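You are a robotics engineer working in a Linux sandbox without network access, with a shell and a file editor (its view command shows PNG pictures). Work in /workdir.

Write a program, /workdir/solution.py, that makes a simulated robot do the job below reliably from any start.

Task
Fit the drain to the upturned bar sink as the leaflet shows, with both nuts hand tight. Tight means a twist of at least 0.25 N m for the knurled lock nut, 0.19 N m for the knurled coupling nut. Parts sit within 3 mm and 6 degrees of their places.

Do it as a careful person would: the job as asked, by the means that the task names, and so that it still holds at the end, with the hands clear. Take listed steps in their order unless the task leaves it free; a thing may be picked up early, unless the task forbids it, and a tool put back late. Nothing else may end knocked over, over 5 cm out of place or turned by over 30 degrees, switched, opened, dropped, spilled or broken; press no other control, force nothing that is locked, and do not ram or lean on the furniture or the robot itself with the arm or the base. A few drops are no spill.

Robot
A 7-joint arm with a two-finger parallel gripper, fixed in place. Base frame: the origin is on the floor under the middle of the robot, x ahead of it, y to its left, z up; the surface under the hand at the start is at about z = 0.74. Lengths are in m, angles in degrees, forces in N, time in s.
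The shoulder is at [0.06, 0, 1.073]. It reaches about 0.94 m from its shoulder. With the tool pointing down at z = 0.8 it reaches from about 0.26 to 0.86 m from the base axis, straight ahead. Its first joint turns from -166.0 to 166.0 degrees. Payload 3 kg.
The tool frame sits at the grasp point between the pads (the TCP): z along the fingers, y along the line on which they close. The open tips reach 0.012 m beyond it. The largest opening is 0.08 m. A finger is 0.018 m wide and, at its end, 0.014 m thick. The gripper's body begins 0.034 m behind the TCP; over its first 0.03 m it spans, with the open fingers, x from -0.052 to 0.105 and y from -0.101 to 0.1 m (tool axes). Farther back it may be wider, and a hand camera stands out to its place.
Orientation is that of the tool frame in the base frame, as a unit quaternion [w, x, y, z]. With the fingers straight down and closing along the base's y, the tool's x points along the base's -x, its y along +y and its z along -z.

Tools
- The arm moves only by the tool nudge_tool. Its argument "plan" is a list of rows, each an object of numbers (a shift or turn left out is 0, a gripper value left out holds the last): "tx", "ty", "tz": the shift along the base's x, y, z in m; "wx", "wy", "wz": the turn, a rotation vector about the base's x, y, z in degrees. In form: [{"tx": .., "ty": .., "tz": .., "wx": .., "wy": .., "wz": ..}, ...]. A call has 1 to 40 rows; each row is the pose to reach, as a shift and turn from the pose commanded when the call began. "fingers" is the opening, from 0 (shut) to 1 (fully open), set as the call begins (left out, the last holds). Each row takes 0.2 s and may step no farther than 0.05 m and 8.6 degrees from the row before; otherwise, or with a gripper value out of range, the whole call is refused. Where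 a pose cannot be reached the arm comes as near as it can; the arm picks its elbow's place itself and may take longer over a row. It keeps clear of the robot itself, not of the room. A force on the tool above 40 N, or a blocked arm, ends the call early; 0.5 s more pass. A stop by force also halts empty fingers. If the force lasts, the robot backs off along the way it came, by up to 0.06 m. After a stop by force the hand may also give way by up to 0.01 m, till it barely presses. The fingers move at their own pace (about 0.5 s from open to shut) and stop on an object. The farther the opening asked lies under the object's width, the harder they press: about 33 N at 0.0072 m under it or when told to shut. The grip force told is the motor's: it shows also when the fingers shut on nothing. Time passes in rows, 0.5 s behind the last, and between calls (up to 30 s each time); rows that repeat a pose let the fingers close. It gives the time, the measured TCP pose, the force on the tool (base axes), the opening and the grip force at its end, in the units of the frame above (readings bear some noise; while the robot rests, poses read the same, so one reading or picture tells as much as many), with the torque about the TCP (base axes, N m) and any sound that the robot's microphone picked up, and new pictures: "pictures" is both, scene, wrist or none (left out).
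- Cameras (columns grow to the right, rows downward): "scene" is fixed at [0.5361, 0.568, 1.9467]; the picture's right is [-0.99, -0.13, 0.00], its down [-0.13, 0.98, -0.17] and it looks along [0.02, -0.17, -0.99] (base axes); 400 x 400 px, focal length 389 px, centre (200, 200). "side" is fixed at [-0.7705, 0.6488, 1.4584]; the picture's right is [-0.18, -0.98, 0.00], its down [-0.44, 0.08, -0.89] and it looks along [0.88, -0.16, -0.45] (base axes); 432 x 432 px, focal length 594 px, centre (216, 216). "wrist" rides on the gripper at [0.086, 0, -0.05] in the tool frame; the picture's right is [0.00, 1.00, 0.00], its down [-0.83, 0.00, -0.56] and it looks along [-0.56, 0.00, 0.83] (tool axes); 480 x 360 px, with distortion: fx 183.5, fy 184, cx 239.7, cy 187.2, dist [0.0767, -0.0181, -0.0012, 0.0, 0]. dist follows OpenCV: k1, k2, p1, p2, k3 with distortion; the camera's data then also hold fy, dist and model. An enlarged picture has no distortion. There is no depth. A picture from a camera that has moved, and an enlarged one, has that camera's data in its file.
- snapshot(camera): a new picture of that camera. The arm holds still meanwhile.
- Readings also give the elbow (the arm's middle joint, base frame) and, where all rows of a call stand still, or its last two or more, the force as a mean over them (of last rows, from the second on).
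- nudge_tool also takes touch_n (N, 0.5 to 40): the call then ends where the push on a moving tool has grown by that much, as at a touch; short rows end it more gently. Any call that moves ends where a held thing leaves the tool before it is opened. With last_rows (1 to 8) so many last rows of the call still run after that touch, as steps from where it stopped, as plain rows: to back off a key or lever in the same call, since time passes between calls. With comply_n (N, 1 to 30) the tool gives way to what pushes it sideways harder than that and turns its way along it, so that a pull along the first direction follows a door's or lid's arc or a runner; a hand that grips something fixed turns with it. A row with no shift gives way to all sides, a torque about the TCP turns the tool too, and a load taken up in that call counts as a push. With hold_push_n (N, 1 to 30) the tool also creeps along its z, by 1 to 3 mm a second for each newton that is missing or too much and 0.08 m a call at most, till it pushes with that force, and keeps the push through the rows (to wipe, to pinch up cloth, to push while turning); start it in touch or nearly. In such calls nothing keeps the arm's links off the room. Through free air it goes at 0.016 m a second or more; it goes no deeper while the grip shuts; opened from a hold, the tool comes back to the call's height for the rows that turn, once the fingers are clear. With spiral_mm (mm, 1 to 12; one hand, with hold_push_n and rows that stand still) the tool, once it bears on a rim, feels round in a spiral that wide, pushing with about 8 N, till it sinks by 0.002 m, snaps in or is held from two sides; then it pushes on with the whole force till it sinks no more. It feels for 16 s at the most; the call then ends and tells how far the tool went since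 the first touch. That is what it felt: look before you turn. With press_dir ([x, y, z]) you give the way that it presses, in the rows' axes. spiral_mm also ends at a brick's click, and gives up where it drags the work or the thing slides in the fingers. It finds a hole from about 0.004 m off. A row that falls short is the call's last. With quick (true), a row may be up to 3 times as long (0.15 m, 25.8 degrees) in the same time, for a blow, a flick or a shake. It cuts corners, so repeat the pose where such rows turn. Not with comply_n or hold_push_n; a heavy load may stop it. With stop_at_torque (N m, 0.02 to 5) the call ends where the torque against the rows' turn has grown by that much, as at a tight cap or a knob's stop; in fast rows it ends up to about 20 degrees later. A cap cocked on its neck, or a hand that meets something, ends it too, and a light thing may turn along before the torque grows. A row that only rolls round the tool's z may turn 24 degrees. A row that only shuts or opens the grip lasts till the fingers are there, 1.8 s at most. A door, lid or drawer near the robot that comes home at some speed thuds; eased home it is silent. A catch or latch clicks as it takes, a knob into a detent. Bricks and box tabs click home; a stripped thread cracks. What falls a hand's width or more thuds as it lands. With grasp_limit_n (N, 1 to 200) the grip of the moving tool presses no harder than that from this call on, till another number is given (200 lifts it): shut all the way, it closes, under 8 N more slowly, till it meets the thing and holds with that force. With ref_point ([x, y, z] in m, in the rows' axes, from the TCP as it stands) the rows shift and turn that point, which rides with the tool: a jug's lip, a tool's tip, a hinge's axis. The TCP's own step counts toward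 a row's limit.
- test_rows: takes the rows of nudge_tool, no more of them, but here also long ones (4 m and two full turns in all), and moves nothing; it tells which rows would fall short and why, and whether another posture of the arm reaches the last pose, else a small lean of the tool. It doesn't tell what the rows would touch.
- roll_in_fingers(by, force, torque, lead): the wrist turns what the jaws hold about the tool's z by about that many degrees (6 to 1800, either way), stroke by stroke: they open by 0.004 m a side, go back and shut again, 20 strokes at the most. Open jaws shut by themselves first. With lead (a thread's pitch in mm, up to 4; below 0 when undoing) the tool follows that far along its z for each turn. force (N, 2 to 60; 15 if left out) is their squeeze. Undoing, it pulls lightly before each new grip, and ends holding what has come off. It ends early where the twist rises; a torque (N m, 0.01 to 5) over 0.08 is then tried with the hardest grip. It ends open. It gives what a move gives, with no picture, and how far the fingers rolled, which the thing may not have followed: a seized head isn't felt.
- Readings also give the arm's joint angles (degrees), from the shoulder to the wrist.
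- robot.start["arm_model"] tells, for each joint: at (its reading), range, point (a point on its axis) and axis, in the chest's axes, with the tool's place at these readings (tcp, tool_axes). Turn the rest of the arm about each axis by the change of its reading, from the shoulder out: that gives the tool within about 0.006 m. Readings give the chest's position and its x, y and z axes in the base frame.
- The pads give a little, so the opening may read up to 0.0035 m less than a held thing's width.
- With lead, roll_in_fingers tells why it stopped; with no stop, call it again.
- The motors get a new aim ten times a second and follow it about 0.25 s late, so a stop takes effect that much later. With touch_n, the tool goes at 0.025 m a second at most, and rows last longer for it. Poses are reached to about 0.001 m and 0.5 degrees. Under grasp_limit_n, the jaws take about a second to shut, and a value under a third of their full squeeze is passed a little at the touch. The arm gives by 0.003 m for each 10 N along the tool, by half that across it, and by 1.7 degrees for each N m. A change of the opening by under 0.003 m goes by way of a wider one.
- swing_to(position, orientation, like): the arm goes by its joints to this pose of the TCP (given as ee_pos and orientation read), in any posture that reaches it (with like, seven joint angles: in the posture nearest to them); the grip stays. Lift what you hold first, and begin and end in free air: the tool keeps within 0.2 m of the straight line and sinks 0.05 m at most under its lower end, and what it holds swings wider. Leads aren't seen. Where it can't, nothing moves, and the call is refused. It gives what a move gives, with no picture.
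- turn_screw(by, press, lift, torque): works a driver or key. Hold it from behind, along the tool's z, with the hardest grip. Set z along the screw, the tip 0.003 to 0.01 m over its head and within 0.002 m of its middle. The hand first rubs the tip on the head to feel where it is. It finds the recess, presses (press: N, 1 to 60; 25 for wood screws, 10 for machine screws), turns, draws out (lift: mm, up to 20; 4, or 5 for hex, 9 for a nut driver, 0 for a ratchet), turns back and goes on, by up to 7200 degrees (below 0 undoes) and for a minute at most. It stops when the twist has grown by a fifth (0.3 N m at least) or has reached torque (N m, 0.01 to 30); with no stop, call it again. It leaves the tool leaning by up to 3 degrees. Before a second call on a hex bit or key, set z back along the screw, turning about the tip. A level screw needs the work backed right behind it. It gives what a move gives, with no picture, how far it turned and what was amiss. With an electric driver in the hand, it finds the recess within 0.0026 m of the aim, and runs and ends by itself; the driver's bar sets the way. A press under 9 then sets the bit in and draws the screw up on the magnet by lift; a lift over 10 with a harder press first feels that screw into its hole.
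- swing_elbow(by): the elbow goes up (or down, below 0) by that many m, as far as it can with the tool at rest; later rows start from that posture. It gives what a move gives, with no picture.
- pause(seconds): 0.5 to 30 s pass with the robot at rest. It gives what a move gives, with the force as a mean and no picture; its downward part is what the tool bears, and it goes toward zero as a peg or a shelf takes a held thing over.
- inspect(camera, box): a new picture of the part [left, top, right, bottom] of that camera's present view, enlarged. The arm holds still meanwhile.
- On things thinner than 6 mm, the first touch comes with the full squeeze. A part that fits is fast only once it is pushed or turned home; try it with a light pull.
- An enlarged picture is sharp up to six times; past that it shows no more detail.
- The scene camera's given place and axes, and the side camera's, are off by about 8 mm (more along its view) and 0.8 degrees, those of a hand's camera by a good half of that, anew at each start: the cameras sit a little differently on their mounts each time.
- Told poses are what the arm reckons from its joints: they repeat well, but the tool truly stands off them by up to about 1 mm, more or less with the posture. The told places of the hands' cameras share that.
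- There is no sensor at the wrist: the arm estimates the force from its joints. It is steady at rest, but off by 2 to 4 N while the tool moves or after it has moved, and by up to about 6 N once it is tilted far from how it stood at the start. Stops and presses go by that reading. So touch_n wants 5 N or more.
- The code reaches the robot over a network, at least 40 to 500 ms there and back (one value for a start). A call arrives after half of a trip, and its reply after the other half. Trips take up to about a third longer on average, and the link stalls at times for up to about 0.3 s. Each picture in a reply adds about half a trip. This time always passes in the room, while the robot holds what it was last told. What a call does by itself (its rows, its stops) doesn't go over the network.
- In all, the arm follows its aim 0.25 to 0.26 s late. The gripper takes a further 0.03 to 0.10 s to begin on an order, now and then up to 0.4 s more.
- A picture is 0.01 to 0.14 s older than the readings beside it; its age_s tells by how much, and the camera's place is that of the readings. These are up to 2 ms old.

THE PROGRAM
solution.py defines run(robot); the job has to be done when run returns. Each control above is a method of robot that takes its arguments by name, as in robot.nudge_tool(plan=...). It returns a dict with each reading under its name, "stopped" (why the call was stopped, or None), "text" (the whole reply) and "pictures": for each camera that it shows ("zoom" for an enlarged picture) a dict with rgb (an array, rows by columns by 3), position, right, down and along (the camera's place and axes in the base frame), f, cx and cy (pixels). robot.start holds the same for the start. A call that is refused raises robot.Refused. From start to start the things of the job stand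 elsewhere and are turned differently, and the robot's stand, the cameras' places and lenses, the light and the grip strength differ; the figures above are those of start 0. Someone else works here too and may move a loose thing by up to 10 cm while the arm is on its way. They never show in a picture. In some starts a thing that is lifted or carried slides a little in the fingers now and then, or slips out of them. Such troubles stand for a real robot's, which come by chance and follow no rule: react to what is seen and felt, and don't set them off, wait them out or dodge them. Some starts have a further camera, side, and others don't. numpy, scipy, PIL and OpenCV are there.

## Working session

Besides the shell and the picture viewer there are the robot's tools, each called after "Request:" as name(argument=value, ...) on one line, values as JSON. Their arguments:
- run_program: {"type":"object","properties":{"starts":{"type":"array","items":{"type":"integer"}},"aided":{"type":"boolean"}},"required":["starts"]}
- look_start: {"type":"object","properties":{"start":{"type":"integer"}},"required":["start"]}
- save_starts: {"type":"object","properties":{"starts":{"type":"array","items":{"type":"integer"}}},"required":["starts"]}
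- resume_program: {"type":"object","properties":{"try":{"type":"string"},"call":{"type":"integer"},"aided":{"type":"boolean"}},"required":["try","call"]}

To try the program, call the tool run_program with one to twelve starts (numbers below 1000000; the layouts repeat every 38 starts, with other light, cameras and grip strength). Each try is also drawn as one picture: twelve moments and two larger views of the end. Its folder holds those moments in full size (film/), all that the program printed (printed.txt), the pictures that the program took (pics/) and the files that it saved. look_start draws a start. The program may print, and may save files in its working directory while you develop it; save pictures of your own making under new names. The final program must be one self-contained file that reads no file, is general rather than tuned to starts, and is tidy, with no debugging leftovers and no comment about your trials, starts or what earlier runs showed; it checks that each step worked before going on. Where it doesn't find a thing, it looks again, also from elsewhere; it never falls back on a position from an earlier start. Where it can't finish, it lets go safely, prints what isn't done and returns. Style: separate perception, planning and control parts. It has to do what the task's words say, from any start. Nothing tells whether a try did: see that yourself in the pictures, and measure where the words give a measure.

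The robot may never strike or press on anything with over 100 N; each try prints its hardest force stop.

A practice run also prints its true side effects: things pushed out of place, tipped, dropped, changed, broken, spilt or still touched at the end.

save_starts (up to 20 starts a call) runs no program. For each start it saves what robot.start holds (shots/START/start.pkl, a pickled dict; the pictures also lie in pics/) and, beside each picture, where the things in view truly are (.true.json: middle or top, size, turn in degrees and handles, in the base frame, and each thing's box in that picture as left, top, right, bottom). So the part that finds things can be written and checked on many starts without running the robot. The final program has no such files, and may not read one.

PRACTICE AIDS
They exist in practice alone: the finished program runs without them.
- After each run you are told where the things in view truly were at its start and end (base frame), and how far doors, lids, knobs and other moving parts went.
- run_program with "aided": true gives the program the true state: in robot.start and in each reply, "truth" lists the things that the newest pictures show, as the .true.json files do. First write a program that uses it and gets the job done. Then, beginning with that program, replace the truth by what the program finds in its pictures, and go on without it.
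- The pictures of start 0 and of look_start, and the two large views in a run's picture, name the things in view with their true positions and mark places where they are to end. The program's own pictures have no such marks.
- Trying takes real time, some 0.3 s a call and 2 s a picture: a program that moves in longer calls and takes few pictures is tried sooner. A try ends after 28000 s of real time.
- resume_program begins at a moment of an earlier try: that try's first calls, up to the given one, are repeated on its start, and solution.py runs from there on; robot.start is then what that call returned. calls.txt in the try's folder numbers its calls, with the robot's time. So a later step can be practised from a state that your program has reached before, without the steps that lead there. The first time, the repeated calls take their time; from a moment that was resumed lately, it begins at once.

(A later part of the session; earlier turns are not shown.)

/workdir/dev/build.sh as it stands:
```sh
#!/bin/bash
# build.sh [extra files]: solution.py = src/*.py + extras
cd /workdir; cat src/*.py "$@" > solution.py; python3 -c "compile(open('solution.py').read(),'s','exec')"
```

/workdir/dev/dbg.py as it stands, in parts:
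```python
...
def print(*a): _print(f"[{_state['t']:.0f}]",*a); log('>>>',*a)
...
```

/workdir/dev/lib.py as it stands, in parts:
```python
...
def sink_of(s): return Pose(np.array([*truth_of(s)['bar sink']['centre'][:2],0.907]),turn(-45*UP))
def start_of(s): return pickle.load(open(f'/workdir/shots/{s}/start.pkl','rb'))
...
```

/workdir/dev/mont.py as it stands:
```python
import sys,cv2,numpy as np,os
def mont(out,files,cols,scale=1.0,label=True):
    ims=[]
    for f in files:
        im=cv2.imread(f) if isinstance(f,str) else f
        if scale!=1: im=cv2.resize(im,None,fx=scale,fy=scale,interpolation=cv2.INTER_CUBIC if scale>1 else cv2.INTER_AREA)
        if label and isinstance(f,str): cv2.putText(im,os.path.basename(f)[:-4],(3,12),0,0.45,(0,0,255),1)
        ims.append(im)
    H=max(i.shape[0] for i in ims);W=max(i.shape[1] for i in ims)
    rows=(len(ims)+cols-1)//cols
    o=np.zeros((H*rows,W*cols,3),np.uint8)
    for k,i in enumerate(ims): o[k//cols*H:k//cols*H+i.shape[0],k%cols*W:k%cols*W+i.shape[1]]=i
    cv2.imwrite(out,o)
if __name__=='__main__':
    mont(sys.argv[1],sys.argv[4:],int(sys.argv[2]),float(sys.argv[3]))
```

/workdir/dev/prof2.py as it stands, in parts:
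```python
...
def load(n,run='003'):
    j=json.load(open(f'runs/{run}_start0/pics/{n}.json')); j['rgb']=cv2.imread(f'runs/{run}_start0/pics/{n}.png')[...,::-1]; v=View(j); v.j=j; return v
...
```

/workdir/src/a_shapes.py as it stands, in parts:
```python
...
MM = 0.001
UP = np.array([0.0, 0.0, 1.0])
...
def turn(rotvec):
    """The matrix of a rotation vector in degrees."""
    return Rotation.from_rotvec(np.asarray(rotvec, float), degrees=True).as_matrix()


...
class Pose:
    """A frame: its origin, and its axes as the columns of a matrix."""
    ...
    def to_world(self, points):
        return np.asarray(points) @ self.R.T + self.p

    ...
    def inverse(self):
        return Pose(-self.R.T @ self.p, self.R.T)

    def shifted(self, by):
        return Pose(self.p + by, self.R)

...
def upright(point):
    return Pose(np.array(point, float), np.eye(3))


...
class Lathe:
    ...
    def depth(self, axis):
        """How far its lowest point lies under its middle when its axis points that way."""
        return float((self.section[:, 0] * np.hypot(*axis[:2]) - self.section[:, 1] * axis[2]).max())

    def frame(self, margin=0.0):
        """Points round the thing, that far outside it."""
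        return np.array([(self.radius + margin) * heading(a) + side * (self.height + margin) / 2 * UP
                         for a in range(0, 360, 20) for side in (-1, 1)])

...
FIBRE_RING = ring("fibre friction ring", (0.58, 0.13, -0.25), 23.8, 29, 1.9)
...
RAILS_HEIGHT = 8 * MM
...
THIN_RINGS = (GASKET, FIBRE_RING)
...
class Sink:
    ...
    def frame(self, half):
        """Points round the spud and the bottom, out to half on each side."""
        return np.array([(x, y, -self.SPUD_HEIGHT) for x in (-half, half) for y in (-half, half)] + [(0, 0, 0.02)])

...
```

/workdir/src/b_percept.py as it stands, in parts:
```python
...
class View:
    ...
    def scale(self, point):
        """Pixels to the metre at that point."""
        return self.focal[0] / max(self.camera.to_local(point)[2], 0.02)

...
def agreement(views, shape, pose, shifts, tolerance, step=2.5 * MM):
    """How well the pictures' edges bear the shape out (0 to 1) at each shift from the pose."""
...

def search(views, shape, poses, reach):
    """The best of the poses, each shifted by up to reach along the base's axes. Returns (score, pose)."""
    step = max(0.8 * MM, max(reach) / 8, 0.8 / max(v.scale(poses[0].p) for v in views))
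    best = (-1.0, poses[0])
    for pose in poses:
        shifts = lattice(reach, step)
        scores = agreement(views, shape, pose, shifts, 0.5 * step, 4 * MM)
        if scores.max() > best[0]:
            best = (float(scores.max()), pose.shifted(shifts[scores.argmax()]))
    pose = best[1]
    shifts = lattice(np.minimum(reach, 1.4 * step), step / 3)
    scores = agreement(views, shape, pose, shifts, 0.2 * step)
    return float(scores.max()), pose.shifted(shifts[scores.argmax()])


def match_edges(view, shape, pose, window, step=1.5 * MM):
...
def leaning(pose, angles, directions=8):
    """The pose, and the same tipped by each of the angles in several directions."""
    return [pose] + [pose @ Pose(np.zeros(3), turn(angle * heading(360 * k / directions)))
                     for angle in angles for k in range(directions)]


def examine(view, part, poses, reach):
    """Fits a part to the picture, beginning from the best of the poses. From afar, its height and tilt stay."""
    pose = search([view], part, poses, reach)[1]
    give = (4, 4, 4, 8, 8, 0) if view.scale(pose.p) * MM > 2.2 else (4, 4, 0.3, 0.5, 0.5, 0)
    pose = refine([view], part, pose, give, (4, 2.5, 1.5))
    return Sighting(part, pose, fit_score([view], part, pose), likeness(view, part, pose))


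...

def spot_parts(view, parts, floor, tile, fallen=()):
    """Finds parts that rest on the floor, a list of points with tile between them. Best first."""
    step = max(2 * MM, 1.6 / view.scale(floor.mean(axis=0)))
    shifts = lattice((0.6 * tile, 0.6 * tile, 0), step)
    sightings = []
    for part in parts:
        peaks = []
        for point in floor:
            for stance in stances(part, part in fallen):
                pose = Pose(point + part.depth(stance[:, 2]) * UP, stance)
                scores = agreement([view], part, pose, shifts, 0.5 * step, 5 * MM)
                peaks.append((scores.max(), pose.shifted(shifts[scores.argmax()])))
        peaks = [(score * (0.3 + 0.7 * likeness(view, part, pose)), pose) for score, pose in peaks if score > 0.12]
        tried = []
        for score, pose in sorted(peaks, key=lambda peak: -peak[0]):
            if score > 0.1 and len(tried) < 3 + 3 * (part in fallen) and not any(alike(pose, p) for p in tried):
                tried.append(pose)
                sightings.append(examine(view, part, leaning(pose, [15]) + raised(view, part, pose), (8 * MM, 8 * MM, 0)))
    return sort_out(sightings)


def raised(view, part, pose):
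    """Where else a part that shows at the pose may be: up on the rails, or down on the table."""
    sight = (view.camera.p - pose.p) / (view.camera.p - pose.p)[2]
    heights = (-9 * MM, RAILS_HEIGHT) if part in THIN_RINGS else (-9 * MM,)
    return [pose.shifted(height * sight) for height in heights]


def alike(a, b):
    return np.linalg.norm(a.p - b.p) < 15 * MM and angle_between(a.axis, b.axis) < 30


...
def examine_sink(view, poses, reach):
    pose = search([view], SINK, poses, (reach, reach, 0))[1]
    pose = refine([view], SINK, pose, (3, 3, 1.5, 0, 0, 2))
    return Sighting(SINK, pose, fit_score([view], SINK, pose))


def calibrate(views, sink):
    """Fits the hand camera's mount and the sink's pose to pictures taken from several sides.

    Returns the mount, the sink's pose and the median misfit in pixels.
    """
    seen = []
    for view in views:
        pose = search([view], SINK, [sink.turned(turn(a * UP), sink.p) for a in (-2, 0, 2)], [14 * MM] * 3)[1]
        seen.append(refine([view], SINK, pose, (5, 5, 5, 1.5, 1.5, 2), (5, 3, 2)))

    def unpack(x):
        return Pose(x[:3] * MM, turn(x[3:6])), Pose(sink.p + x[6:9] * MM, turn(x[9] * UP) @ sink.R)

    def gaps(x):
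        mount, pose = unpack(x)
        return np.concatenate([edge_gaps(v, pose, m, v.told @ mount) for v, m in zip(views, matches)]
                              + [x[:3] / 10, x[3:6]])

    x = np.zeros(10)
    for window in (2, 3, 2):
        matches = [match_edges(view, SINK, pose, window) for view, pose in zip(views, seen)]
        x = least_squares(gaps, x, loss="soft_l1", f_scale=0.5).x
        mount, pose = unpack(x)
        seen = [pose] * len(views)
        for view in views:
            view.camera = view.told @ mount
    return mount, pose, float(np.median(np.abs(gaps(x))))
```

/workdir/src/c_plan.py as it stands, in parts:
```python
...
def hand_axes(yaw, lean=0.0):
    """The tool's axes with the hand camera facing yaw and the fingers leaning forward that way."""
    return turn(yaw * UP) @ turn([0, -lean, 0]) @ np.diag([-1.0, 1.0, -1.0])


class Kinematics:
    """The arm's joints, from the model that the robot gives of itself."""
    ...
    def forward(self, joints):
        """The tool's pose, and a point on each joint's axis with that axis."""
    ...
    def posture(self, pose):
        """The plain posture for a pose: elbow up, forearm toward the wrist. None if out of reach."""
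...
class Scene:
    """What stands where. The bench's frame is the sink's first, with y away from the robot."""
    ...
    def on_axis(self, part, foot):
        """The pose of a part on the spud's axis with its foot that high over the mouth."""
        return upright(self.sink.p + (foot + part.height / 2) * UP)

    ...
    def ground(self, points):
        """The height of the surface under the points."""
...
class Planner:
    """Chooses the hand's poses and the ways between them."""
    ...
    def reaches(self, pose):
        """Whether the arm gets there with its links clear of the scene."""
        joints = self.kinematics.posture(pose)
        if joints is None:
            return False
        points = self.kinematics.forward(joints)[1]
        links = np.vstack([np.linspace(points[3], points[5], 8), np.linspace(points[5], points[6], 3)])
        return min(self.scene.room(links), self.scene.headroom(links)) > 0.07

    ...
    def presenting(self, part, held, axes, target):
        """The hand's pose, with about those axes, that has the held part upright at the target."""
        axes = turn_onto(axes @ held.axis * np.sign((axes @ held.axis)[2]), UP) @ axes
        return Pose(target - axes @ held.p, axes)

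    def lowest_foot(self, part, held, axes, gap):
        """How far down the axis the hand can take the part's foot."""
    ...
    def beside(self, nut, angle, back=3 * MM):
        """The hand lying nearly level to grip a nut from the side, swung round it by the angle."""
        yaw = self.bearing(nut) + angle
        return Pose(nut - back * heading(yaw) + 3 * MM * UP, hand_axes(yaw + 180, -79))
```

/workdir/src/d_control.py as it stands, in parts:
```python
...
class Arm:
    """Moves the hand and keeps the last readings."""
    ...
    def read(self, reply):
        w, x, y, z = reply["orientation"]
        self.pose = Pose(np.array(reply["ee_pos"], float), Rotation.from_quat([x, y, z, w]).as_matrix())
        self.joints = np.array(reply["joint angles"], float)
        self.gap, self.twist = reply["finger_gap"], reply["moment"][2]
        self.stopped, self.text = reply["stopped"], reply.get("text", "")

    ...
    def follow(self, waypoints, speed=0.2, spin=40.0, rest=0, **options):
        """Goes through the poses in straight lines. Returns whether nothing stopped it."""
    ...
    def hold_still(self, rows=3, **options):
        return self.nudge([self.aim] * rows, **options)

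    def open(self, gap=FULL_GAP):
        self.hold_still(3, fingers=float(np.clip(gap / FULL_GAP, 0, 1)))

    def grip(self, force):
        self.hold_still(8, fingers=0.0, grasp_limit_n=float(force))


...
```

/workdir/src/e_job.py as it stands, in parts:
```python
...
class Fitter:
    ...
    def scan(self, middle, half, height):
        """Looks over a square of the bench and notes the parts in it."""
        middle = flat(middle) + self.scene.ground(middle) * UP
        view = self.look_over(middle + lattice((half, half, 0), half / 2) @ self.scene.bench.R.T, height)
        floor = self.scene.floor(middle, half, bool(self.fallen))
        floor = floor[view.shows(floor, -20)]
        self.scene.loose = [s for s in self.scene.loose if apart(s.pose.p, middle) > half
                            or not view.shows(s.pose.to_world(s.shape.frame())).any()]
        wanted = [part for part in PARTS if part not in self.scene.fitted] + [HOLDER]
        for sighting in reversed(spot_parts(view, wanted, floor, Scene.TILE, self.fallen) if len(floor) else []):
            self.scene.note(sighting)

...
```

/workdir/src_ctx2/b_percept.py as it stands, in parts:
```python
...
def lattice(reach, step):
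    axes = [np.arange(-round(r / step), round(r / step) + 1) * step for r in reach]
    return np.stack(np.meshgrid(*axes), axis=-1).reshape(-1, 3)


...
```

```bash
cd /workdir && cat > /tmp/p.py <<'E'
exec(open('/workdir/dev/lib.py').read())
k=Kinematics(start_of(0)); sc=Scene(sink_of(0)); pl=Planner(k,sc)
hand=Pose(np.array([.173,.71,.765]),hand_axes(80.9)); held=hand.inverse()@upright([.173,.71,.758])
print(pl.lowest_foot(FIBRE_RING,held,hand_axes(60),0.057))
for z in (-0.038,0.045):
    p=pl.presenting(FIBRE_RING,held,hand_axes(60),sc.on_axis(FIBRE_RING,z).p); j=k.posture(p); print(p.p,j,pl.reaches(p)); print(k.forward(j)[1])
E
python3 /tmp/p.py
```

```text
-0.03799999999999999
[0.463  0.491  0.8769] [ 50.6389  29.0332   0.0002 108.13    -0.005   42.8455  -9.3609] False
[[0.0601 0.     1.0731]
 [0.0601 0.     1.0731]
 [0.1574 0.1185 1.3494]
 [0.2031 0.1744 1.3093]
 [0.4071 0.423  1.0839]
 [0.4071 0.423  1.0839]
 [0.4629 0.4911 0.977 ]]
[0.463  0.491  0.9599] [ 50.6386  21.5734   0.0006 106.1616  -0.0041  52.2737  -9.3615] True
[[0.0601 0.     1.0731]
 [0.0601 0.     1.0731]
 [0.1338 0.0898 1.367 ]
 [0.1824 0.1492 1.3366]
 [0.4071 0.423  1.1669]
 [0.4071 0.423  1.1669]
 [0.4629 0.4911 1.06  ]]
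```

```bash
cd /workdir && python3 - <<'E'
p='src/b_percept.py'; s=open(p).read()
s=s.replace('''    """The best of the poses, each shifted by up to reach along the base's axes. Returns (score, pose)."""
    step = max(0.8 * MM, max(reach) / 8, 0.8 / max(v.scale(poses[0].p) for v in views))
    best = (-1.0, poses[0])
    for pose in poses:
        shifts = lattice(reach, step)
        scores = agreement(views, shape, pose, shifts, 0.5 * step, 4 * MM)
''','''    """The best of the poses, each shifted by up to reach along the base's axes; the first is favoured."""
    step = max(0.8 * MM, max(reach) / 8, 0.8 / max(v.scale(poses[0].p) for v in views))
    best = (-1.0, poses[0])
    for pose in poses:
        shifts = lattice(reach, step)
        scores = agreement(views, shape, pose, shifts, 0.5 * step, 4 * MM) * (1.08 if pose is poses[0] else 1)
''')
s=s.replace('''    return float(scores.max()), pose.shifted(shifts[scores.argmax()])

''','''    return pose.shifted(shifts[scores.argmax()])

''')
s=s.replace("poses, reach)[1]","poses, reach)").replace("(reach, reach, 0))[1]","(reach, reach, 0))").replace("[14 * MM] * 3)[1]","[14 * MM] * 3)")
s=s.replace('''def spot_parts(view, parts, floor, tile, fallen=()):
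    """Finds parts that rest on the floor, a list of points with tile between them. Best first."""''','''def spot_parts(view, parts, floor, tile, ground, fallen=()):
    """Finds parts near the floor, a list of points with tile between them, on the ground's height. Best first."""''')
s=s.replace("leaning(pose, [15]) + raised(view, part, pose), (8 * MM, 8 * MM, 0)))","rests(view, part, pose, ground), (8 * MM, 8 * MM, 0)))")
a=s.index('def raised'); b=s.index('def alike')
s=s[:a]+'''def rests(view, part, pose, ground):
    """How a part that shows at the pose may truly rest: on the ground there, tipped over an edge, or on rails."""
    sight = (view.camera.p - pose.p) / (view.camera.p - pose.p)[2]
    pose = pose.shifted((ground(pose.p) + part.depth(pose.axis) - pose.p[2]) * sight)
    poses = [pose] + [pose.shifted(RAILS_HEIGHT * sight)] * (part in THIN_RINGS)
    heights = ground(pose.to_world(part.frame(5 * MM)))
    if np.ptp(heights) > 5 * MM:
        poses += leaning(pose.shifted((heights.max() - ground(pose.p)) * sight), [15])
    return poses


'''+s[b:]
open(p,'w').write(s)
p='src/c_plan.py'; s=open(p).read()
s=s.replace("np.linspace(points[5], points[6], 3)])","points[6] - 0.107 * pose.axis])")
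open(p,'w').write(s)
p='src/e_job.py'; s=open(p).read()
s=s.replace("Scene.TILE, self.fallen)","Scene.TILE, self.scene.ground, self.fallen)")
open(p,'w').write(s)
E
grep -n "search(" src/*.py; dev/build.sh dev/dbg.py
```

```text
src/b_percept.py:127:def search(views, shape, poses, reach):
src/b_percept.py:218:    pose = search([view], part, poses, reach)
src/b_percept.py:298:    pose = search([view], SINK, poses, (reach, reach, 0))
src/b_percept.py:310:        pose = search([view], SINK, [sink.turned(turn(a * UP), sink.p) for a in (-2, 0, 2)], [14 * MM] * 3)
```

Request:
run_program(starts=[0,2,3], aided=true)

```text
start 0: the program ran to its end; ended at 1056 s after 568 calls; force stops 0; side effects: none; picture: runs/020_start0/film.png
truly, at the start (base frame, m): rubber gasket middle [0.237, 0.619, 0.759], turned -45.0 degrees; fibre friction ring middle [0.173, 0.711, 0.758], turned -45.0 degrees; pressure ring middle [0.354, 0.645, 0.753], turned -140.0 degrees; flanged washer middle [0.612, 0.3, 0.758], turned -147.0 degrees; chrome tailpiece middle [0.523, 0.303, 0.794], turned -41.0 degrees; knurled lock nut middle [0.317, 0.772, 0.755], turned -99.0 degrees; knurled coupling nut middle [0.768, 0.354, 0.757], turned -105.0 degrees; bar sink middle [0.463, 0.491, 0.828], turned -45.0 degrees
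truly, at the end (base frame, m): rubber gasket middle [0.46, 0.476, 0.861], turned -73.0 degrees; fibre friction ring middle [0.461, 0.475, 0.863], turned -64.0 degrees; pressure ring middle [0.461, 0.475, 0.869], turned -39.0 degrees; flanged washer middle [0.462, 0.475, 0.908], turned -125.0 degrees; chrome tailpiece middle [0.462, 0.476, 0.954], turned -39.0 degrees; knurled lock nut middle [0.461, 0.475, 0.88], turned -136.0 degrees; knurled coupling nut middle [0.461, 0.475, 0.907], turned 96.0 degrees; bar sink middle [0.461, 0.475, 0.828], turned -47.0 degrees; drain job board middle [0.456, 0.484, 0.749], turned -45.0 degrees
[88] The rubber gasket is in its place.
[126] The fibre friction ring is in its place.
[167] The pressure ring is in its place.
[204] The knurled lock nut is in its place.
[443] The knurled lock nut is tight: it held 0.46 N m.
[492] The flanged washer is in its place.
[534] The chrome tailpiece is in its place.
[590] The knurled coupling nut is in its place.
[1053] Not finished: the coupling nut does not get tight.

start 2: the program ran to its end; ended at 522 s after 222 calls; force stops 0; side effects: none; picture: runs/020_start2/film.png
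truly, at the start (base frame, m): rubber gasket middle [0.237, 0.619, 0.759], turned -45.0 degrees; fibre friction ring middle [0.173, 0.711, 0.758], turned -45.0 degrees; pressure ring middle [0.344, 0.661, 0.753], turned 138.0 degrees; flanged washer middle [0.769, 0.231, 0.758], turned 88.0 degrees; chrome tailpiece middle [0.621, 0.148, 0.794], turned 93.0 degrees; knurled lock nut middle [0.294, 0.791, 0.755], turned -71.0 degrees; knurled coupling nut middle [0.682, 0.442, 0.757], turned -70.0 degrees; bar sink middle [0.463, 0.491, 0.828], turned -45.0 degrees; drain job board middle [0.456, 0.484, 0.749], turned -45.0 degrees
truly, at the end (base frame, m): rubber gasket middle [0.463, 0.492, 0.861], turned -70.0 degrees; fibre friction ring middle [0.463, 0.492, 0.863], turned -61.0 degrees; pressure ring middle [0.463, 0.492, 0.869], turned -133.0 degrees; flanged washer middle [0.769, 0.23, 0.758], turned 88.0 degrees; chrome tailpiece middle [0.621, 0.148, 0.794], turned 93.0 degrees; knurled lock nut middle [0.462, 0.492, 0.88], turned -93.0 degrees; knurled coupling nut middle [0.682, 0.442, 0.757], turned -70.0 degrees; bar sink middle [0.462, 0.492, 0.828], turned -46.0 degrees; drain job board middle [0.456, 0.484, 0.749], turned -45.0 degrees; drain leaflet middle [0.84, 0.536, 0.873], turned -50.0 degrees
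[94] The rubber gasket is in its place.
[138] The fibre friction ring is in its place.
[187] The pressure ring is in its place.
[231] The knurled lock nut is in its place.
[517] Not finished: the lock nut does not get tight.

start 3: the program ran to its end; ended at 807 s after 385 calls; force stops 0; side effects: none; picture: runs/020_start3/film.png
truly, at the start (base frame, m): rubber gasket middle [0.166, 0.477, 0.759], turned -45.0 degrees; fibre friction ring middle [0.103, 0.569, 0.758], turned -45.0 degrees; pressure ring middle [0.274, 0.682, 0.753], turned -134.0 degrees; flanged washer middle [0.67, 0.251, 0.758], turned -10.0 degrees; chrome tailpiece middle [0.534, 0.042, 0.794], turned -160.0 degrees; knurled lock nut middle [0.252, 0.53, 0.755], turned -125.0 degrees; knurled coupling nut middle [0.657, 0.115, 0.757], turned 90.0 degrees; bar sink middle [0.392, 0.35, 0.828], turned -45.0 degrees; drain job board middle [0.385, 0.343, 0.749], turned -45.0 degrees
truly, at the end (base frame, m): rubber gasket middle [0.383, 0.349, 0.861], turned -85.0 degrees; fibre friction ring middle [0.382, 0.348, 0.863], turned -62.0 degrees; pressure ring middle [0.383, 0.347, 0.869], turned -168.0 degrees; flanged washer middle [0.383, 0.348, 0.908], turned 15.0 degrees; chrome tailpiece middle [0.383, 0.348, 0.954], turned -118.0 degrees; knurled lock nut middle [0.383, 0.348, 0.88], turned -174.0 degrees; knurled coupling nut middle [0.383, 0.348, 0.907], turned -55.0 degrees; bar sink middle [0.383, 0.348, 0.828], turned -51.0 degrees; drain job board middle [0.385, 0.343, 0.749], turned -45.0 degrees
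[71] The rubber gasket is in its place.
[111] The fibre friction ring is in its place.
[150] The pressure ring is in its place.
[184] The knurled lock nut is in its place.
[394] The knurled lock nut is tight: it held 0.30 N m.
[440] The flanged washer is in its place.
[478] The chrome tailpiece is in its place.
[520] The knurled coupling nut is in its place.
[799] The knurled coupling nut is tight: it held 0.43 N m.
```

```bash
cd /workdir && for s in 0 2 3; do echo "== $s"; grep -E "TWIST|roll_|real time|stop_at" runs/020_start$s/log.txt | sed -e "s/nudge //; s/{'stop_at_torque': 0.5}//; s/the commanded.*//" | cut -c1-170 | awk '/stroke 0|stroke 1|stroke 2|stroke 3|stroke 4/ {printf "   => %s %s\n",$4,$6; next} {printf "%s",$0; if ($0 ~ /roll_|real/) printf "\n"}' | cut -c1-200; done
```

```text
== 0
   [253] roll_ n0 {'by': 600, 'force': 15, 'torque': 0.4, 'lead': 2.2} p[463.4 491.1 892.6] F[ 0.8 -0.4 -0.3] Mz-0.14 g70.9/0.0 j3 1 fingers rolled: 600.0 | strokes: 5
   [307] roll_ n0 {'by': 600, 'force': 15, 'torque': 0.4, 'lead': 2.2} p[463.  489.7 889.6] F[0.3 1.3 0.3] Mz0.02 g69.6/0.2 j3 -7 fingers rolled: 600.0 | strokes: 6
   [355] roll_ n0 {'by': 600, 'force': 15, 'torque': 0.4, 'lead': 2.2} p[463.  489.4 887.9] F[0.  0.3 0.1] Mz-0.14 g71.7/0.0 j3 5 fingers rolled: 80.0 | strokes: 5 | stop
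   [371] n17  p[463.2 490.  888.7] F[-0.6  0.   1.4] Mz-0.21 g56.2/33.2 j3 19 stopped in row 2: the torque grew by the amount asked;   stroke 5.8s TWIST -0.19 force 33   [388] n17  p[463.3 489.2 887.5
   [613] n13  p[460.3 492.3 918.1] F[3.6 5.7 2.4] Mz-0.08 g46.6/16.3 j3 17    => -0.01 15
   [627] n13  p[460.6 491.3 917.3] F[5.4 6.9 3.2] Mz0.0 g47.7/12.3 j3 16    => -0.08 15
   [640] n13  p[460.2 491.3 917.7] F[2.  4.4 5.4] Mz0.22 g47.0/13.0 j3 15    => 0.07 15
   [654] n13  p[460.1 490.8 916.8] F[3.  6.1 4.6] Mz0.11 g46.6/15.6 j3 14    => 0.10 15
   [667] n13  p[459.8 489.4 916.3] F[4.1 5.7 3.3] Mz-0.02 g47.7/13.2 j3 13    => 0.01 15
   [681] n13  p[459.3 489.3 916.3] F[6.1 7.4 4.9] Mz0.08 g47.0/13.0 j3 12    => 0.05 15
   [696] n13  p[460.  488.5 914.5] F[3.  6.  6.3] Mz-0.11 g46.6/15.9 j3 12    => 0.03 15
   [711] n13  p[459.8 487.8 913.8] F[5.1 5.7 2.4] Mz0.06 g47.5/12.6 j3 11    => 0.02 15
   [727] n13  p[459.1 487.1 915. ] F[4.4 5.9 2.6] Mz0.0 g47.0/13.1 j3 10    => 0.07 15
   [742] n13  p[459.4 486.1 912.7] F[2.  4.8 2.9] Mz0.14 g46.4/16.1 j3 10    => 0.07 15
   [755] n13  p[458.8 486.1 914. ] F[4.4 7.  2.5] Mz0.0 g47.5/13.4 j3 9    => 0.08 15
   [770] n13  p[459.2 485.3 912.1] F[2.1 4.8 3.1] Mz-0.09 g47.4/12.2 j3 9    => 0.15 15
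   [783] n13  p[459.1 485.6 913.2] F[2.6 6.  4.2] Mz0.12 g46.2/12.7 j3 9    => -0.02 15
   [797] n13  p[458.8 484.9 912.3] F[1.6 5.4 5.9] Mz-0.05 g47.4/12.5 j3 8    => 0.12 15
   [810] n13  p[458.7 484.2 912.7] F[3.7 5.6 2.6] Mz0.17 g47.4/12.4 j3 8    => 0.06 15
   [824] n14  p[458.7 483.3 910.9] F[4.  5.5 6. ] Mz-0.14 g46.2/13.6 j3 8    => 0.05 15
   [838] n13  p[457.9 482.8 910.9] F[2.8 6.1 2.8] Mz-0.07 g47.4/12.9 j3 8    => 0.04 15
   [851] n14  p[457.2 482.2 910.3] F[2.8 6.9 3.1] Mz0.35 g47.7/13.6 j3 8    => 0.19 15
   [865] n25  p[456.9 477.3 911.4] F[0.2 0.1 1.6] Mz0.18 g46.6/32.9 j3 3 stopped in row 9: the torque grew by the amount asked;    => 0.06 33
   [875] n25  p[456.9 476.5 909.8] F[-0.4  0.5  0.5] Mz0.23 g46.1/31.3 j3 2 stopped in row 4: the torque grew by the amount asked;   stroke 8.5s TWIST 0.02 force 33   [886] n25  p[456.4 476.5 910.7] F
   [1018] n25  p[457.8 474.2 910.7] F[-0.9  2.2  0.2] Mz0.13 g46.1/31.6 j3 4 stopped in row 5: the torque grew by the amount asked;   stroke 8.6s TWIST -0.14 force 33   [1029] n25  p[456.9 473.5 911.1
== 2
   [281] roll_ n0 {'by': 600, 'force': 15, 'torque': 0.4, 'lead': 2.2} p[463.6 491.  892.2] F[ 0.4 -0.9 -0.3] Mz0.15 g70.9/0.1 j3 3 fingers rolled: 600.0 | strokes: 5
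   [351] roll_ n0 {'by': 600, 'force': 15, 'torque': 0.4, 'lead': 2.2} p[462.  491.8 889.7] F[ 0.8 -0.4  0.9] Mz0.07 g70.7/0.0 j3 -39 fingers rolled: 557.0 | strokes: 8 |
   [374] n17  p[461.8 492.7 887.2] F[-0.5 -0.3  0. ] Mz0.22 g54.7/27.4 j3 -11 stopped in row 7: the torque grew by the amount asked;   stroke 9.5s TWIST 0.03 force 33   [392] n17  p[462.  491.8 888.2]
== 3
   [229] roll_ n0 {'by': 600, 'force': 15, 'torque': 0.4, 'lead': 2.2} p[392.8 349.4 891. ] F[ 2.  -0.8  1.4] Mz0.05 g69.8/0.0 j3 10 fingers rolled: 600.0 | strokes: 5
   [301] roll_ n0 {'by': 600, 'force': 15, 'torque': 0.4, 'lead': 2.2} p[393.1 349.9 888.6] F[0.  1.4 0.6] Mz0.11 g69.0/0.0 j3 -8 fingers rolled: 600.0 | strokes: 8
   [339] roll_ n0 {'by': 600, 'force': 15, 'torque': 0.4, 'lead': 2.2} p[391.6 348.8 889.4] F[0.  0.5 0.5] Mz0.1 g71.8/0.1 j3 -6 fingers rolled: 153.0 | strokes: 5 | stop
   [357] n16  p[385.6 351.5 888.3] F[0.8 0.5 0.7] Mz0.72 g55.4/24.5 j3 -2    => 0.17 33
   [374] n16  p[385.5 349.9 888.7] F[ 0.1 -1.3  0. ] Mz0.02 g55.8/25.3 j3 -1 stopped in row 3: the torque grew by the amount asked;   stroke 6.2s TWIST 0.16 force 33   [389] n17  p[385.  350.2 889.3] 
   [557] n13  p[382.2 352.8 917.2] F[ 0.8  1.1 -2.3] Mz0.31 g47.6/15.1 j3 28    => 0.09 15
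   [570] n13  p[382.3 352.3 917.4] F[ 5.8  2.8 -0.6] Mz0.15 g47.6/14.8 j3 27    => 0.02 15
   [583] n13  p[382.2 352.5 916.9] F[3.9 1.2 3.1] Mz0.21 g46.0/14.6 j3 27    => 0.02 15
   [596] n13  p[381.8 352.4 916.4] F[ 4.9  0.8 -0.8] Mz0.25 g47.6/14.1 j3 26    => 0.12 15
   [609] n13  p[382.2 352.2 916.1] F[ 3.4  0.7 -2. ] Mz0.09 g47.6/14.4 j3 26    => 0.11 15
   [622] n13  p[382.1 351.8 915.9] F[5.1 1.8 2.8] Mz0.09 g46.0/15.1 j3 26    => 0.03 15
   [637] n13  p[381.6 351.8 915.4] F[ 4.7  0.8 -0.2] Mz0.29 g47.2/13.9 j3 25    => -0.06 15
   [650] n13  p[381.3 351.7 914.7] F[ 4.1  2.4 -1. ] Mz0.22 g47.6/14.4 j3 25    => 0.03 15
   [665] n13  p[381.3 351.4 914.7] F[5.1 2.2 2.2] Mz0.21 g46.0/15.3 j3 25    => -0.03 15
   [679] n13  p[380.9 351.2 913.9] F[ 3.5  2.4 -1.3] Mz0.23 g47.2/14.8 j3 25    => -0.14 15
   [692] n13  p[380.8 351.  913.1] F[ 6.1  1.9 -1.8] Mz0.12 g47.6/14.8 j3 24    => -0.06 15
   [705] n13  p[380.8 350.9 913. ] F[ 5.   1.7 -0.8] Mz0.23 g46.0/14.7 j3 24    => 0.01 15
   [718] n13  p[380.4 350.7 912.9] F[ 4.1  1.7 -1.1] Mz0.17 g47.2/14.3 j3 24    => 0.23 15
   [731] n13  p[380.2 350.7 912.4] F[ 3.7  5.9 -1. ] Mz-0.03 g47.6/13.3 j3 24    => -0.06 15
   [744] n13  p[380.  350.3 912. ] F[ 2.5  2.5 -0.3] Mz0.17 g46.0/14.6 j3 24    => 0.05 15
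   [758] n13  p[380.  349.9 911.7] F[3.2 2.7 3.6] Mz0.09 g47.2/14.2 j3 24    => -0.07 15
   [773] n13  p[379.  351.2 910.2] F[-0.1  1.2  0. ] Mz0.39 g47.6/15.2 j3 24    => 0.14 15
   [794] n25  p[378.1 347.9 910.4] F[0.2 1.2 1.1] Mz0.35 g46.4/24.5 j3 24    => 0.43 33
real time 677.4240920543671
```

```bash
cd /workdir && grep -E "^(start|  a|open)" runs/017_start0/printed.txt | cut -c1-120 | head -36; awk '/roll_/ {f=1} f' runs/020_start2/log.txt | sed -e "s/nudge //; s/the commanded.*//" | grep -vE "check_sink|fingers.: (0.875|1.0)" | cut -c1-190 | sed -n 1,62p
```

```text
start [0.25 0.26 0.26] [(171.0, [0.463, 0.491, 0.908]), (-45.0, [0.463, 0.491, 0.828])]
  a -30 [0.29 0.28 0.24] [(166.0, [0.463, 0.491, 0.908]), (-45.0, [0.463, 0.491, 0.828])]
  a -35 [0.32 0.3  0.35] [(161.0, [0.463, 0.491, 0.908]), (-45.0, [0.463, 0.491, 0.828])]
  a -40 [0.18 0.16 0.2 ] [(156.0, [0.463, 0.491, 0.908]), (-45.0, [0.463, 0.491, 0.828])]
  a -45 [0.21 0.19 0.19] [(151.0, [0.463, 0.491, 0.908]), (-45.0, [0.463, 0.491, 0.828])]
  a -50 [0.44 0.4  0.39] [(146.0, [0.463, 0.491, 0.908]), (-45.0, [0.463, 0.491, 0.828])]
  a -55 [0.26 0.23 0.2 ] [(141.0, [0.463, 0.491, 0.908]), (-45.0, [0.463, 0.491, 0.828])]
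  a -60 [0.13 0.2  0.15] [(136.0, [0.463, 0.491, 0.908]), (-45.0, [0.463, 0.491, 0.828])]
  a -65 [0.2  0.21 0.14] [(131.0, [0.463, 0.491, 0.908]), (-45.0, [0.463, 0.491, 0.828])]
  a -70 [ 0.06  0.01 -0.02] [(126.0, [0.463, 0.491, 0.907]), (-45.0, [0.463, 0.491, 0.828])]
  a -75 [0.02 0.   0.04] [(121.0, [0.463, 0.491, 0.907]), (-45.0, [0.463, 0.491, 0.828])]
  a -80 [-0.08 -0.04 -0.05] [(116.0, [0.463, 0.491, 0.907]), (-45.0, [0.463, 0.491, 0.828])]
  a -85 [0.09 0.15 0.12] [(111.0, [0.463, 0.492, 0.907]), (-45.0, [0.463, 0.492, 0.828])]
  a -90 [0.07 0.09 0.09] [(106.0, [0.463, 0.492, 0.907]), (-45.0, [0.463, 0.492, 0.828])]
  a -95 [0.33 0.2  0.12] [(102.0, [0.463, 0.492, 0.907]), (-45.0, [0.463, 0.492, 0.828])]
open [0.02 0.03 0.02] [(102.0, [0.463, 0.492, 0.907]), (-45.0, [0.463, 0.492, 0.828])]
start [0.23 0.23 0.25] [(102.0, [0.463, 0.492, 0.907]), (-45.0, [0.463, 0.492, 0.828])]
  a -30 [0.52 0.36 0.34] [(97.0, [0.463, 0.492, 0.907]), (-45.0, [0.463, 0.492, 0.828])]
  a -35 [0.9  0.39 0.93] [(94.0, [0.463, 0.492, 0.907]), (-45.0, [0.463, 0.492, 0.828])]
  a -40 [0.11 0.14 0.41] [(94.0, [0.463, 0.492, 0.907]), (-45.0, [0.463, 0.492, 0.828])]
  a -45 [0.1  0.19 0.34] [(94.0, [0.463, 0.492, 0.907]), (-45.0, [0.463, 0.492, 0.828])]
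  a -50 [0.24 0.24 0.31] [(94.0, [0.463, 0.492, 0.907]), (-45.0, [0.463, 0.492, 0.828])]
  a -55 [0.5  0.54 0.46] [(94.0, [0.463, 0.492, 0.907]), (-45.0, [0.463, 0.492, 0.828])]
  a -60 [0.35 0.52 0.45] [(94.0, [0.463, 0.492, 0.907]), (-45.0, [0.463, 0.492, 0.828])]
  a -65 [0.73 0.67 0.9 ] [(94.0, [0.463, 0.492, 0.907]), (-45.0, [0.463, 0.492, 0.828])]
  a -70 [0.71 0.47 0.34] [(94.0, [0.463, 0.492, 0.907]), (-45.0, [0.463, 0.492, 0.828])]
  a -75 [0.2  0.13 0.25] [(94.0, [0.463, 0.492, 0.907]), (-45.0, [0.463, 0.492, 0.828])]
open [0.07 0.1  0.13] [(94.0, [0.463, 0.492, 0.907]), (-45.0, [0.463, 0.492, 0.828])]
   [281] roll_ n0 {'by': 600, 'force': 15, 'torque': 0.4, 'lead': 2.2} p[463.6 491.  892.2] F[ 0.4 -0.9 -0.3] Mz0.15 g70.9/0.1 j3 3 fingers rolled: 600.0 | strokes: 5
   [283] n4  p[463.4 491.9 941.8] F[-0.2  1.4  1.2] Mz-0.01 g70.9/0.0 j3 3 
  #31 look_at_seat 0.1s scale 5.4: knurled lock nut fit 0.72 col 1.00 p[463.2 491.5 883.8] tilt 0.8 err[-0.8  0.5  0.8] ttilt 0
   [289] n13  p[463.4 491.5 920.8] F[-0.9 -0.2 -0.3] Mz0.07 g79.9/0.1 j3 13 
   [293] n5  p[463.4 491.6 891. ] F[-0.3 -0.4  1.5] Mz0.15 g69.7/0.0 j3 13 
   [351] roll_ n0 {'by': 600, 'force': 15, 'torque': 0.4, 'lead': 2.2} p[462.  491.8 889.7] F[ 0.8 -0.4  0.9] Mz0.07 g70.7/0.0 j3 -39 fingers rolled: 557.0 | strokes: 8 | stopped: the twist 
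   [355] n15  p[463.4 491.3 942.7] F[ 1.7 -0.5 -0.2] Mz0.02 g70.7/0.0 j3 -31 
  #33 look_at_seat 0.1s scale 5.3: knurled lock nut fit 0.72 col 1.00 p[462.5 492.  880.2] tilt 0.6 err[ 0.5 -0.   0.2] ttilt 0
   [363] n22  p[461.8 492.  917.6] F[-0.4  0.5 -1.1] Mz0.05 g79.7/0.1 j3 -11 
   [367] n5  p[462.2 491.8 887.8] F[0.1 0.3 1.8] Mz0.07 g69.8/0.2 j3 -10 
   [369] n3  p[462.4 492.  887.1] F[ 0.3 -0.9  1.1] Mz0.14 g69.8/0.0 j3 -10 
   [371] n8 {'fingers': 0.0, 'grasp_limit_n': 33.0} p[462.1 491.9 887.2] F[-4.2 -4.2  0.9] Mz0.11 g56.2/31.9 j3 -10 
   [374] n17 {'stop_at_torque': 0.5} p[461.8 492.7 887.2] F[-0.5 -0.3  0. ] Mz0.22 g54.7/27.4 j3 -11 stopped in row 7: the torque grew by the amount asked; 
   [375] pause n0 {'seconds': 0.5} p[461.8 492.8 887.2] F[ 0.3  0.9 -0.7] Mz0.06 g54.7/27.6 j3 -11 
   [377] n3 {'fingers': 0.865} p[461.8 492.8 887.1] F[-0.8 -0.5 -1.5] Mz0.03 g68.8/0.1 j3 -11 
  stroke 9.5s TWIST 0.03 force 33
   [379] n4  p[462.2 491.8 942.7] F[ 0.7 -0.5  0.1] Mz0.07 g68.8/0.1 j3 -11 
  #35 look_at_seat 0.1s scale 5.3: knurled lock nut fit 0.68 col 1.00 p[462.4 491.6 880.9] tilt 1.2 err[ 0.4 -0.4  0.9] ttilt 0
   [383] n4  p[461.8 491.7 918.4] F[1.3 0.1 0.7] Mz0.0 g79.7/0.1 j3 -9 
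   [387] n5  p[462.4 491.6 888. ] F[ 0.7 -0.3 -0.5] Mz0.1 g69.8/0.0 j3 -9 
   [390] n8 {'fingers': 0.0, 'grasp_limit_n': 33.0} p[462.  491.6 888.2] F[ 2.   1.7 -0.9] Mz0.0 g56.2/31.9 j3 -9 
   [392] n17 {'stop_at_torque': 0.5} p[462.  491.8 888.2] F[-0.4 -0.4 -1.3] Mz0.06 g54.7/27.5 j3 -10 stopped in row 7: the torque grew by the amount asked; 
   [394] pause n0 {'seconds': 0.5} p[462.  491.8 888.2] F[ 1.4 -0.6  0.5] Mz0.41 g54.7/27.6 j3 -10 
   [395] n3 {'fingers': 0.865} p[462.  491.8 888.2] F[ 1.3 -0.3 -0.5] Mz0.13 g68.8/0.1 j3 -10 
  stroke 9.4s TWIST 0.28 force 33
   [397] n4  p[461.8 491.7 942.6] F[ 0.2 -0.6 -0.6] Mz0.02 g68.8/0.0 j3 -10 
  #37 look_at_seat 0.1s scale 5.3: knurled lock nut fit 0.70 col 1.00 p[462.3 491.6 880.7] tilt 0.9 err[ 0.3 -0.4  0.7] ttilt 0
   [402] n4  p[462.1 491.4 918.5] F[ 0.6 -0.1  1.2] Mz0.13 g79.7/0.0 j3 -8 
   [405] n5  p[462.  491.9 887.8] F[ 0.7  1.  -0.6] Mz0.04 g69.8/0.1 j3 -7 
   [408] n8 {'fingers': 0.0, 'grasp_limit_n': 33.0} p[461.8 492.  887.8] F[-0.2  0.5 -0.8] Mz-0.11 g56.2/32.0 j3 -7 
   [410] n17 {'stop_at_torque': 0.5} p[462.1 491.1 888. ] F[-0.9  0.8 -0.2] Mz0.28 g54.7/27.1 j3 -8 stopped in row 7: the torque grew by the amount asked; 
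   [412] pause n0 {'seconds': 0.5} p[462.1 491.1 888. ] F[ 0.8  0.3 -0.8] Mz0.05 g54.7/27.4 j3 -8 
   [413] n3 {'fingers': 0.865} p[462.2 491.1 888. ] F[ 0.4 -0.6 -0.2] Mz0.04 g68.8/0.1 j3 -8 
  stroke 9.8s TWIST 0.01 force 33
   [415] n4  p[462.3 491.2 942.2] F[-1.   0.6 -0.9] Mz0.14 g68.8/0.1 j3 -8 
  #39 look_at_seat 0.1s scale 5.3: knurled lock nut fit 0.69 col 1.00 p[462.2 491.7 880.4] tilt 0.9 err[ 0.2 -0.3  0.4] ttilt 0
   [420] n4  p[462.  491.5 917.5] F[-0.9 -0.8 -0.3] Mz0.03 g79.7/0.0 j3 -6 
   [423] n5  p[462.3 491.6 888.1] F[ 0.7 -0.5 -0.4] Mz0.07 g69.8/0.1 j3 -6 
   [425] n3  p[462.4 491.7 888.1] F[ 1.2 -1.  -1.2] Mz0.12 g69.8/0.0 j3 -6 
   [426] n3  p[461.9 492.4 887.2] F[ 1.5 -1.2 -0.2] Mz0.15 g69.8/0.0 j3 -6 
   [429] n8 {'fingers': 0.0, 'grasp_limit_n': 33.0} p[462.  492.  887.5] F[ 1.5 -0.8  0.7] Mz0.07 g56.2/31.3 j3 -6 
   [432] n16 {'stop_at_torque': 0.5} p[462.2 491.9 887.5] F[-1.4  0.  -0.6] Mz-0.11 g54.7/27.3 j3 -7 stopped in row 7: the torque grew by the amount asked; 
   [433] pause n0 {'seconds': 0.5} p[462.2 491.9 887.5] F[-1.  -1.   1.7] Mz0.19 g54.7/28.3 j3 -7 
   [435] n3 {'fingers': 0.865} p[462.3 491.9 887.5] F[-1.  -0.5  0.2] Mz0.16 g68.8/0.0 j3 -7 
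  stroke 9.7s TWIST 0.03 force 33
   [436] n4  p[461.9 491.5 941.9] F[-1.5 -0.3 -1.1] Mz0.09 g68.8/0.1 j3 -7 
  #41 look_at_seat 0.1s scale 5.3: knurled lock nut fit 0.71 col 1.00 p[462.4 491.3 880.6] tilt 0.9 err[ 0.4 -0.7  0.6] ttilt 0
   [441] n4  p[461.7 491.5 918. ] F[ 0.7  0.1 -1. ] Mz0.12 g79.7/0.1 j3 -5 
   [444] n5  p[462.1 491.8 888.4] F[ 1.9  0.2 -0.6] Mz0.05 g69.8/0.0 j3 -5 
   [447] n8 {'fingers': 0.0, 'grasp_limit_n': 33.0} p[462.1 491.9 888.5] F[ 0.9 -0.3  0.3] Mz-0.12 g56.2/32.3 j3 -5 
   [450] n17 {'stop_at_torque': 0.5} p[461.9 492.4 888.3] F[0.9 0.1 0.5] Mz-0.04 g54.7/27.6 j3 -6 stopped in row 7: the torque grew by the amount asked; 
   [451] pause n0 {'seconds': 0.5} p[461.9 492.4 888.3] F[ 0.8 -0.3 -0.1] Mz-0.2 g54.7/27.8 j3 -6 
   [453] n3 {'fingers': 0.865} p[461.9 492.4 888.3] F[-0.5  0.1 -0.3] Mz0.11 g68.8/0.0 j3 -6 
  stroke 9.3s TWIST -0.31 force 33
   [454] n4  p[461.6 491.8 942.4] F[ 1.5 -1.5  0. ] Mz0.08 g68.8/0.1 j3 -6 
  #43 look_at_seat 0.1s scale 5.2: knurled lock nut fit 0.65 col 1.00 p[462.4 492.1 880.2] tilt 0.1 err[0.4 0.1 0.2] ttilt 0
   [459] n4  p[462.1 491.3 917.9] F[ 0.4 -0.7 -1.1] Mz0.06 g79.7/0.0 j3 -4 
   [462] n5  p[462.5 491.3 887.5] F[ 0.  -0.4 -0.8] Mz0.11 g69.8/0.1 j3 -3 
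   [464] n3  p[462.4 491.8 887.8] F[ 0.1  0.3 -0.3] Mz0.03 g69.8/0.1 j3 -3 
   [466] n8 {'fingers': 0.0, 'grasp_limit_n': 33.0} p[462.1 491.8 887.8] F[-0.8  0.   0.9] Mz-0.03 g56.2/31.8 j3 -3 
   [469] n17 {'stop_at_torque': 0.5} p[462.2 491.8 887.8] F[-2.2  0.5  1.2] Mz0.12 g54.7/27.8 j3 -5 stopped in row 7: the torque grew by the amount asked; 
   [470] pause n0 {'seconds': 0.5} p[462.2 491.8 887.8] F[-0.9  0.5  2.1] Mz0.27 g54.7/28.0 j3 -4 
```

```bash
cd /workdir && grep -n "measure_sink" runs/020_start0/log.txt; grep -n -E "^ *[0-9]+" runs/020_start0/calls.txt | head -3; awk '$0 ~ /t=(80|81|82|83)[0-9]/' runs/020_start0/calls.txt | head -3; sed -n '405,440p' runs/020_start0/calls.txt | cut -c1-150; python3 - <<'E'
import json,glob
print(json.load(open(sorted(glob.glob('/workdir/shots/0/pics/*.true.json'))[0]))['things'][-2])
E
grep -E "#[0-9]+ tighten" runs/020_start0/log.txt | cut -c1-150 | sed -n '12,26p'
```

```text
12:  measure_sink 22.0s mount [-1.6  4.2  0.6] [0.3 0.1 0.5] sink [463.4 491.  907.3]
1:1 0.0 s snapshot
2:2 0.1 s snapshot
3:3 0.2 s snapshot
405 790.8 s nudge_tool
406 793.6 s nudge_tool
407 796.8 s nudge_tool
408 797.8 s pause
409 800.0 s nudge_tool
410 803.0 s nudge_tool
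411 803.0 s inspect
412 804.4 s nudge_tool
413 807.3 s nudge_tool
414 810.5 s nudge_tool
415 811.5 s pause
416 813.8 s nudge_tool
417 816.7 s nudge_tool
418 816.8 s inspect
419 818.1 s nudge_tool
420 821.1 s nudge_tool
421 824.4 s nudge_tool
422 825.5 s pause
423 827.5 s nudge_tool
424 830.5 s nudge_tool
425 830.5 s inspect
426 831.9 s nudge_tool
427 834.8 s nudge_tool
428 838.0 s nudge_tool
429 839.1 s pause
430 840.9 s nudge_tool
431 843.8 s nudge_tool
432 843.9 s inspect
433 845.2 s nudge_tool
434 848.0 s nudge_tool
435 851.3 s nudge_tool
436 852.4 s pause
437 854.6 s nudge_tool
438 857.6 s nudge_tool
439 857.6 s inspect
440 858.9 s nudge_tool
{'name': 'knurled coupling nut', 'centre': [0.768, 0.354, 0.757], 'size': [0.048, 0.048, 0.016], 'yaw': -105.0, 'tilt': 0, 'foot_top_z': [0.749, 0.765], 'box': [129, 180, 146, 197]}
  #87 tighten_coupling_nut 0.1s scale 4.7: knurled coupling nut fit 0.50 col 1.00 p[461.6 482.4 909.6] tilt 1.3 err[ 0.6 -0.6 -0.4] ttilt 0
  #88 tighten_coupling_nut 0.1s scale 4.8: knurled coupling nut fit 0.48 col 1.00 p[461.4 482.1 910. ] tilt 1.0 err[ 0.4 -0.9 -0. ] ttilt 0
  #89 tighten_coupling_nut 0.1s scale 4.7: knurled coupling nut fit 0.51 col 1.00 p[461.2 481.7 909.2] tilt 1.4 err[ 0.2 -1.3  0.2] ttilt 0
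  #90 tighten_coupling_nut 0.1s scale 4.8: knurled coupling nut fit 0.49 col 1.00 p[461.  481.4 910.2] tilt 0.9 err[-0.  -1.6  1.2] ttilt 0
  #91 tighten_coupling_nut 0.1s scale 4.7: knurled coupling nut fit 0.48 col 1.00 p[461.1 480.7 907.8] tilt 1.3 err[ 0.1 -1.3 -1.2] ttilt 0
  #92 tighten_coupling_nut 0.1s scale 4.8: knurled coupling nut fit 0.49 col 1.00 p[460.8 480.1 908.5] tilt 1.0 err[-0.2 -0.9  0.5] ttilt 0
  #93 tighten_coupling_nut 0.1s scale 4.7: knurled coupling nut fit 0.50 col 1.00 p[460.7 479.1 907.5] tilt 1.5 err[-0.3 -0.9 -0.5] ttilt 0
  #94 tighten_coupling_nut 0.1s scale 4.8: knurled coupling nut fit 0.48 col 1.00 p[460.2 477.9 908. ] tilt 1.4 err[ 0.2 -1.1  1. ] ttilt 0
  #95 tighten_coupling_nut 0.1s scale 4.7: knurled coupling nut fit 0.46 col 1.00 p[460.2 477.6 907.1] tilt 1.3 err[-0.8 -0.4  0.1] ttilt 0
  #96 tighten_coupling_nut 0.1s scale 4.8: knurled coupling nut fit 0.44 col 1.00 p[460.5 477.4 907.5] tilt 1.1 err[-0.5 -0.6  0.5] ttilt 0
  #97 tighten_coupling_nut 0.1s scale 4.8: knurled coupling nut fit 0.46 col 1.00 p[460.5 477.2 907.7] tilt 1.3 err[-0.5 -0.8  0.7] ttilt 0
  #98 tighten_coupling_nut 0.1s scale 4.7: knurled coupling nut fit 0.45 col 1.00 p[460.7 476.9 907.1] tilt 1.5 err[-0.3 -1.1  0.1] ttilt 0
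  #99 tighten_coupling_nut 0.1s scale 4.8: knurled coupling nut fit 0.46 col 1.00 p[460.4 476.7 907.9] tilt 1.3 err[-0.6 -1.3  0.9] ttilt 0
  #100 tighten_coupling_nut 0.1s scale 4.7: knurled coupling nut fit 0.45 col 1.00 p[460.5 476.6 907.2] tilt 1.7 err[-0.5 -0.4  0.2] ttilt 0
  #101 tighten_coupling_nut 0.1s scale 4.7: knurled coupling nut fit 0.46 col 1.00 p[460.7 476.2 907.1] tilt 1.4 err[-0.3 -0.8  0.1] ttilt 0
```

```bash
cd /workdir && cat > dev/exp9.py <<'E'
def run(robot):
    arm=Arm(robot); sink=Pose(np.array([460.7,480.3,907.0])*MM,turn(-45.2*UP))
    pl=Planner(arm.kinematics,Scene(sink)); nut=sink.p+0.0005*UP
    def tr():
        T={t['name']:t for t in robot.snapshot(camera='scene')['truth']}
        n,s=T['knurled coupling nut'],T['bar sink']; return n['yaw']-s['yaw'],s['yaw'],s['centre'][:2]
    def mz(n=4):
        o=[]
        for _ in range(n): arm.hold_still(1); o.append(arm.twist)
        return np.array(o)
    a=-95
    for force in (5,5,5,5,10,10,18,18,33,33,60):
        arm.follow([pl.beside(nut,x) for x in np.linspace(a,-25,10)[1:]],rest=2,fingers=60/80)
        arm.grip(force); _print('force',force,arm.reply['gripper_force'],'start',tr())
        last=-95 if force==5 else -65
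        if force==5:
            arm.follow([pl.beside(nut,x) for x in np.linspace(-25,-75,10)[1:]],spin=20,rest=1)
        for a in range(-80 if force==5 else -30,last-1,-5):
            arm.follow([pl.beside(nut,a)],spin=12,rest=0); m=mz(); _print(f'   {a} {m.mean():.2f}±{m.std():.2f} g{arm.gap*1000:.1f}',end='')
        m=mz(8); arm.open(0.06); _print(f'\n   end {m.mean():.2f}±{m.std():.2f} open {mz().mean():.2f}',tr())
E
dev/build.sh dev/dbg.py dev/exp9.py
```

```text
(no output)
```

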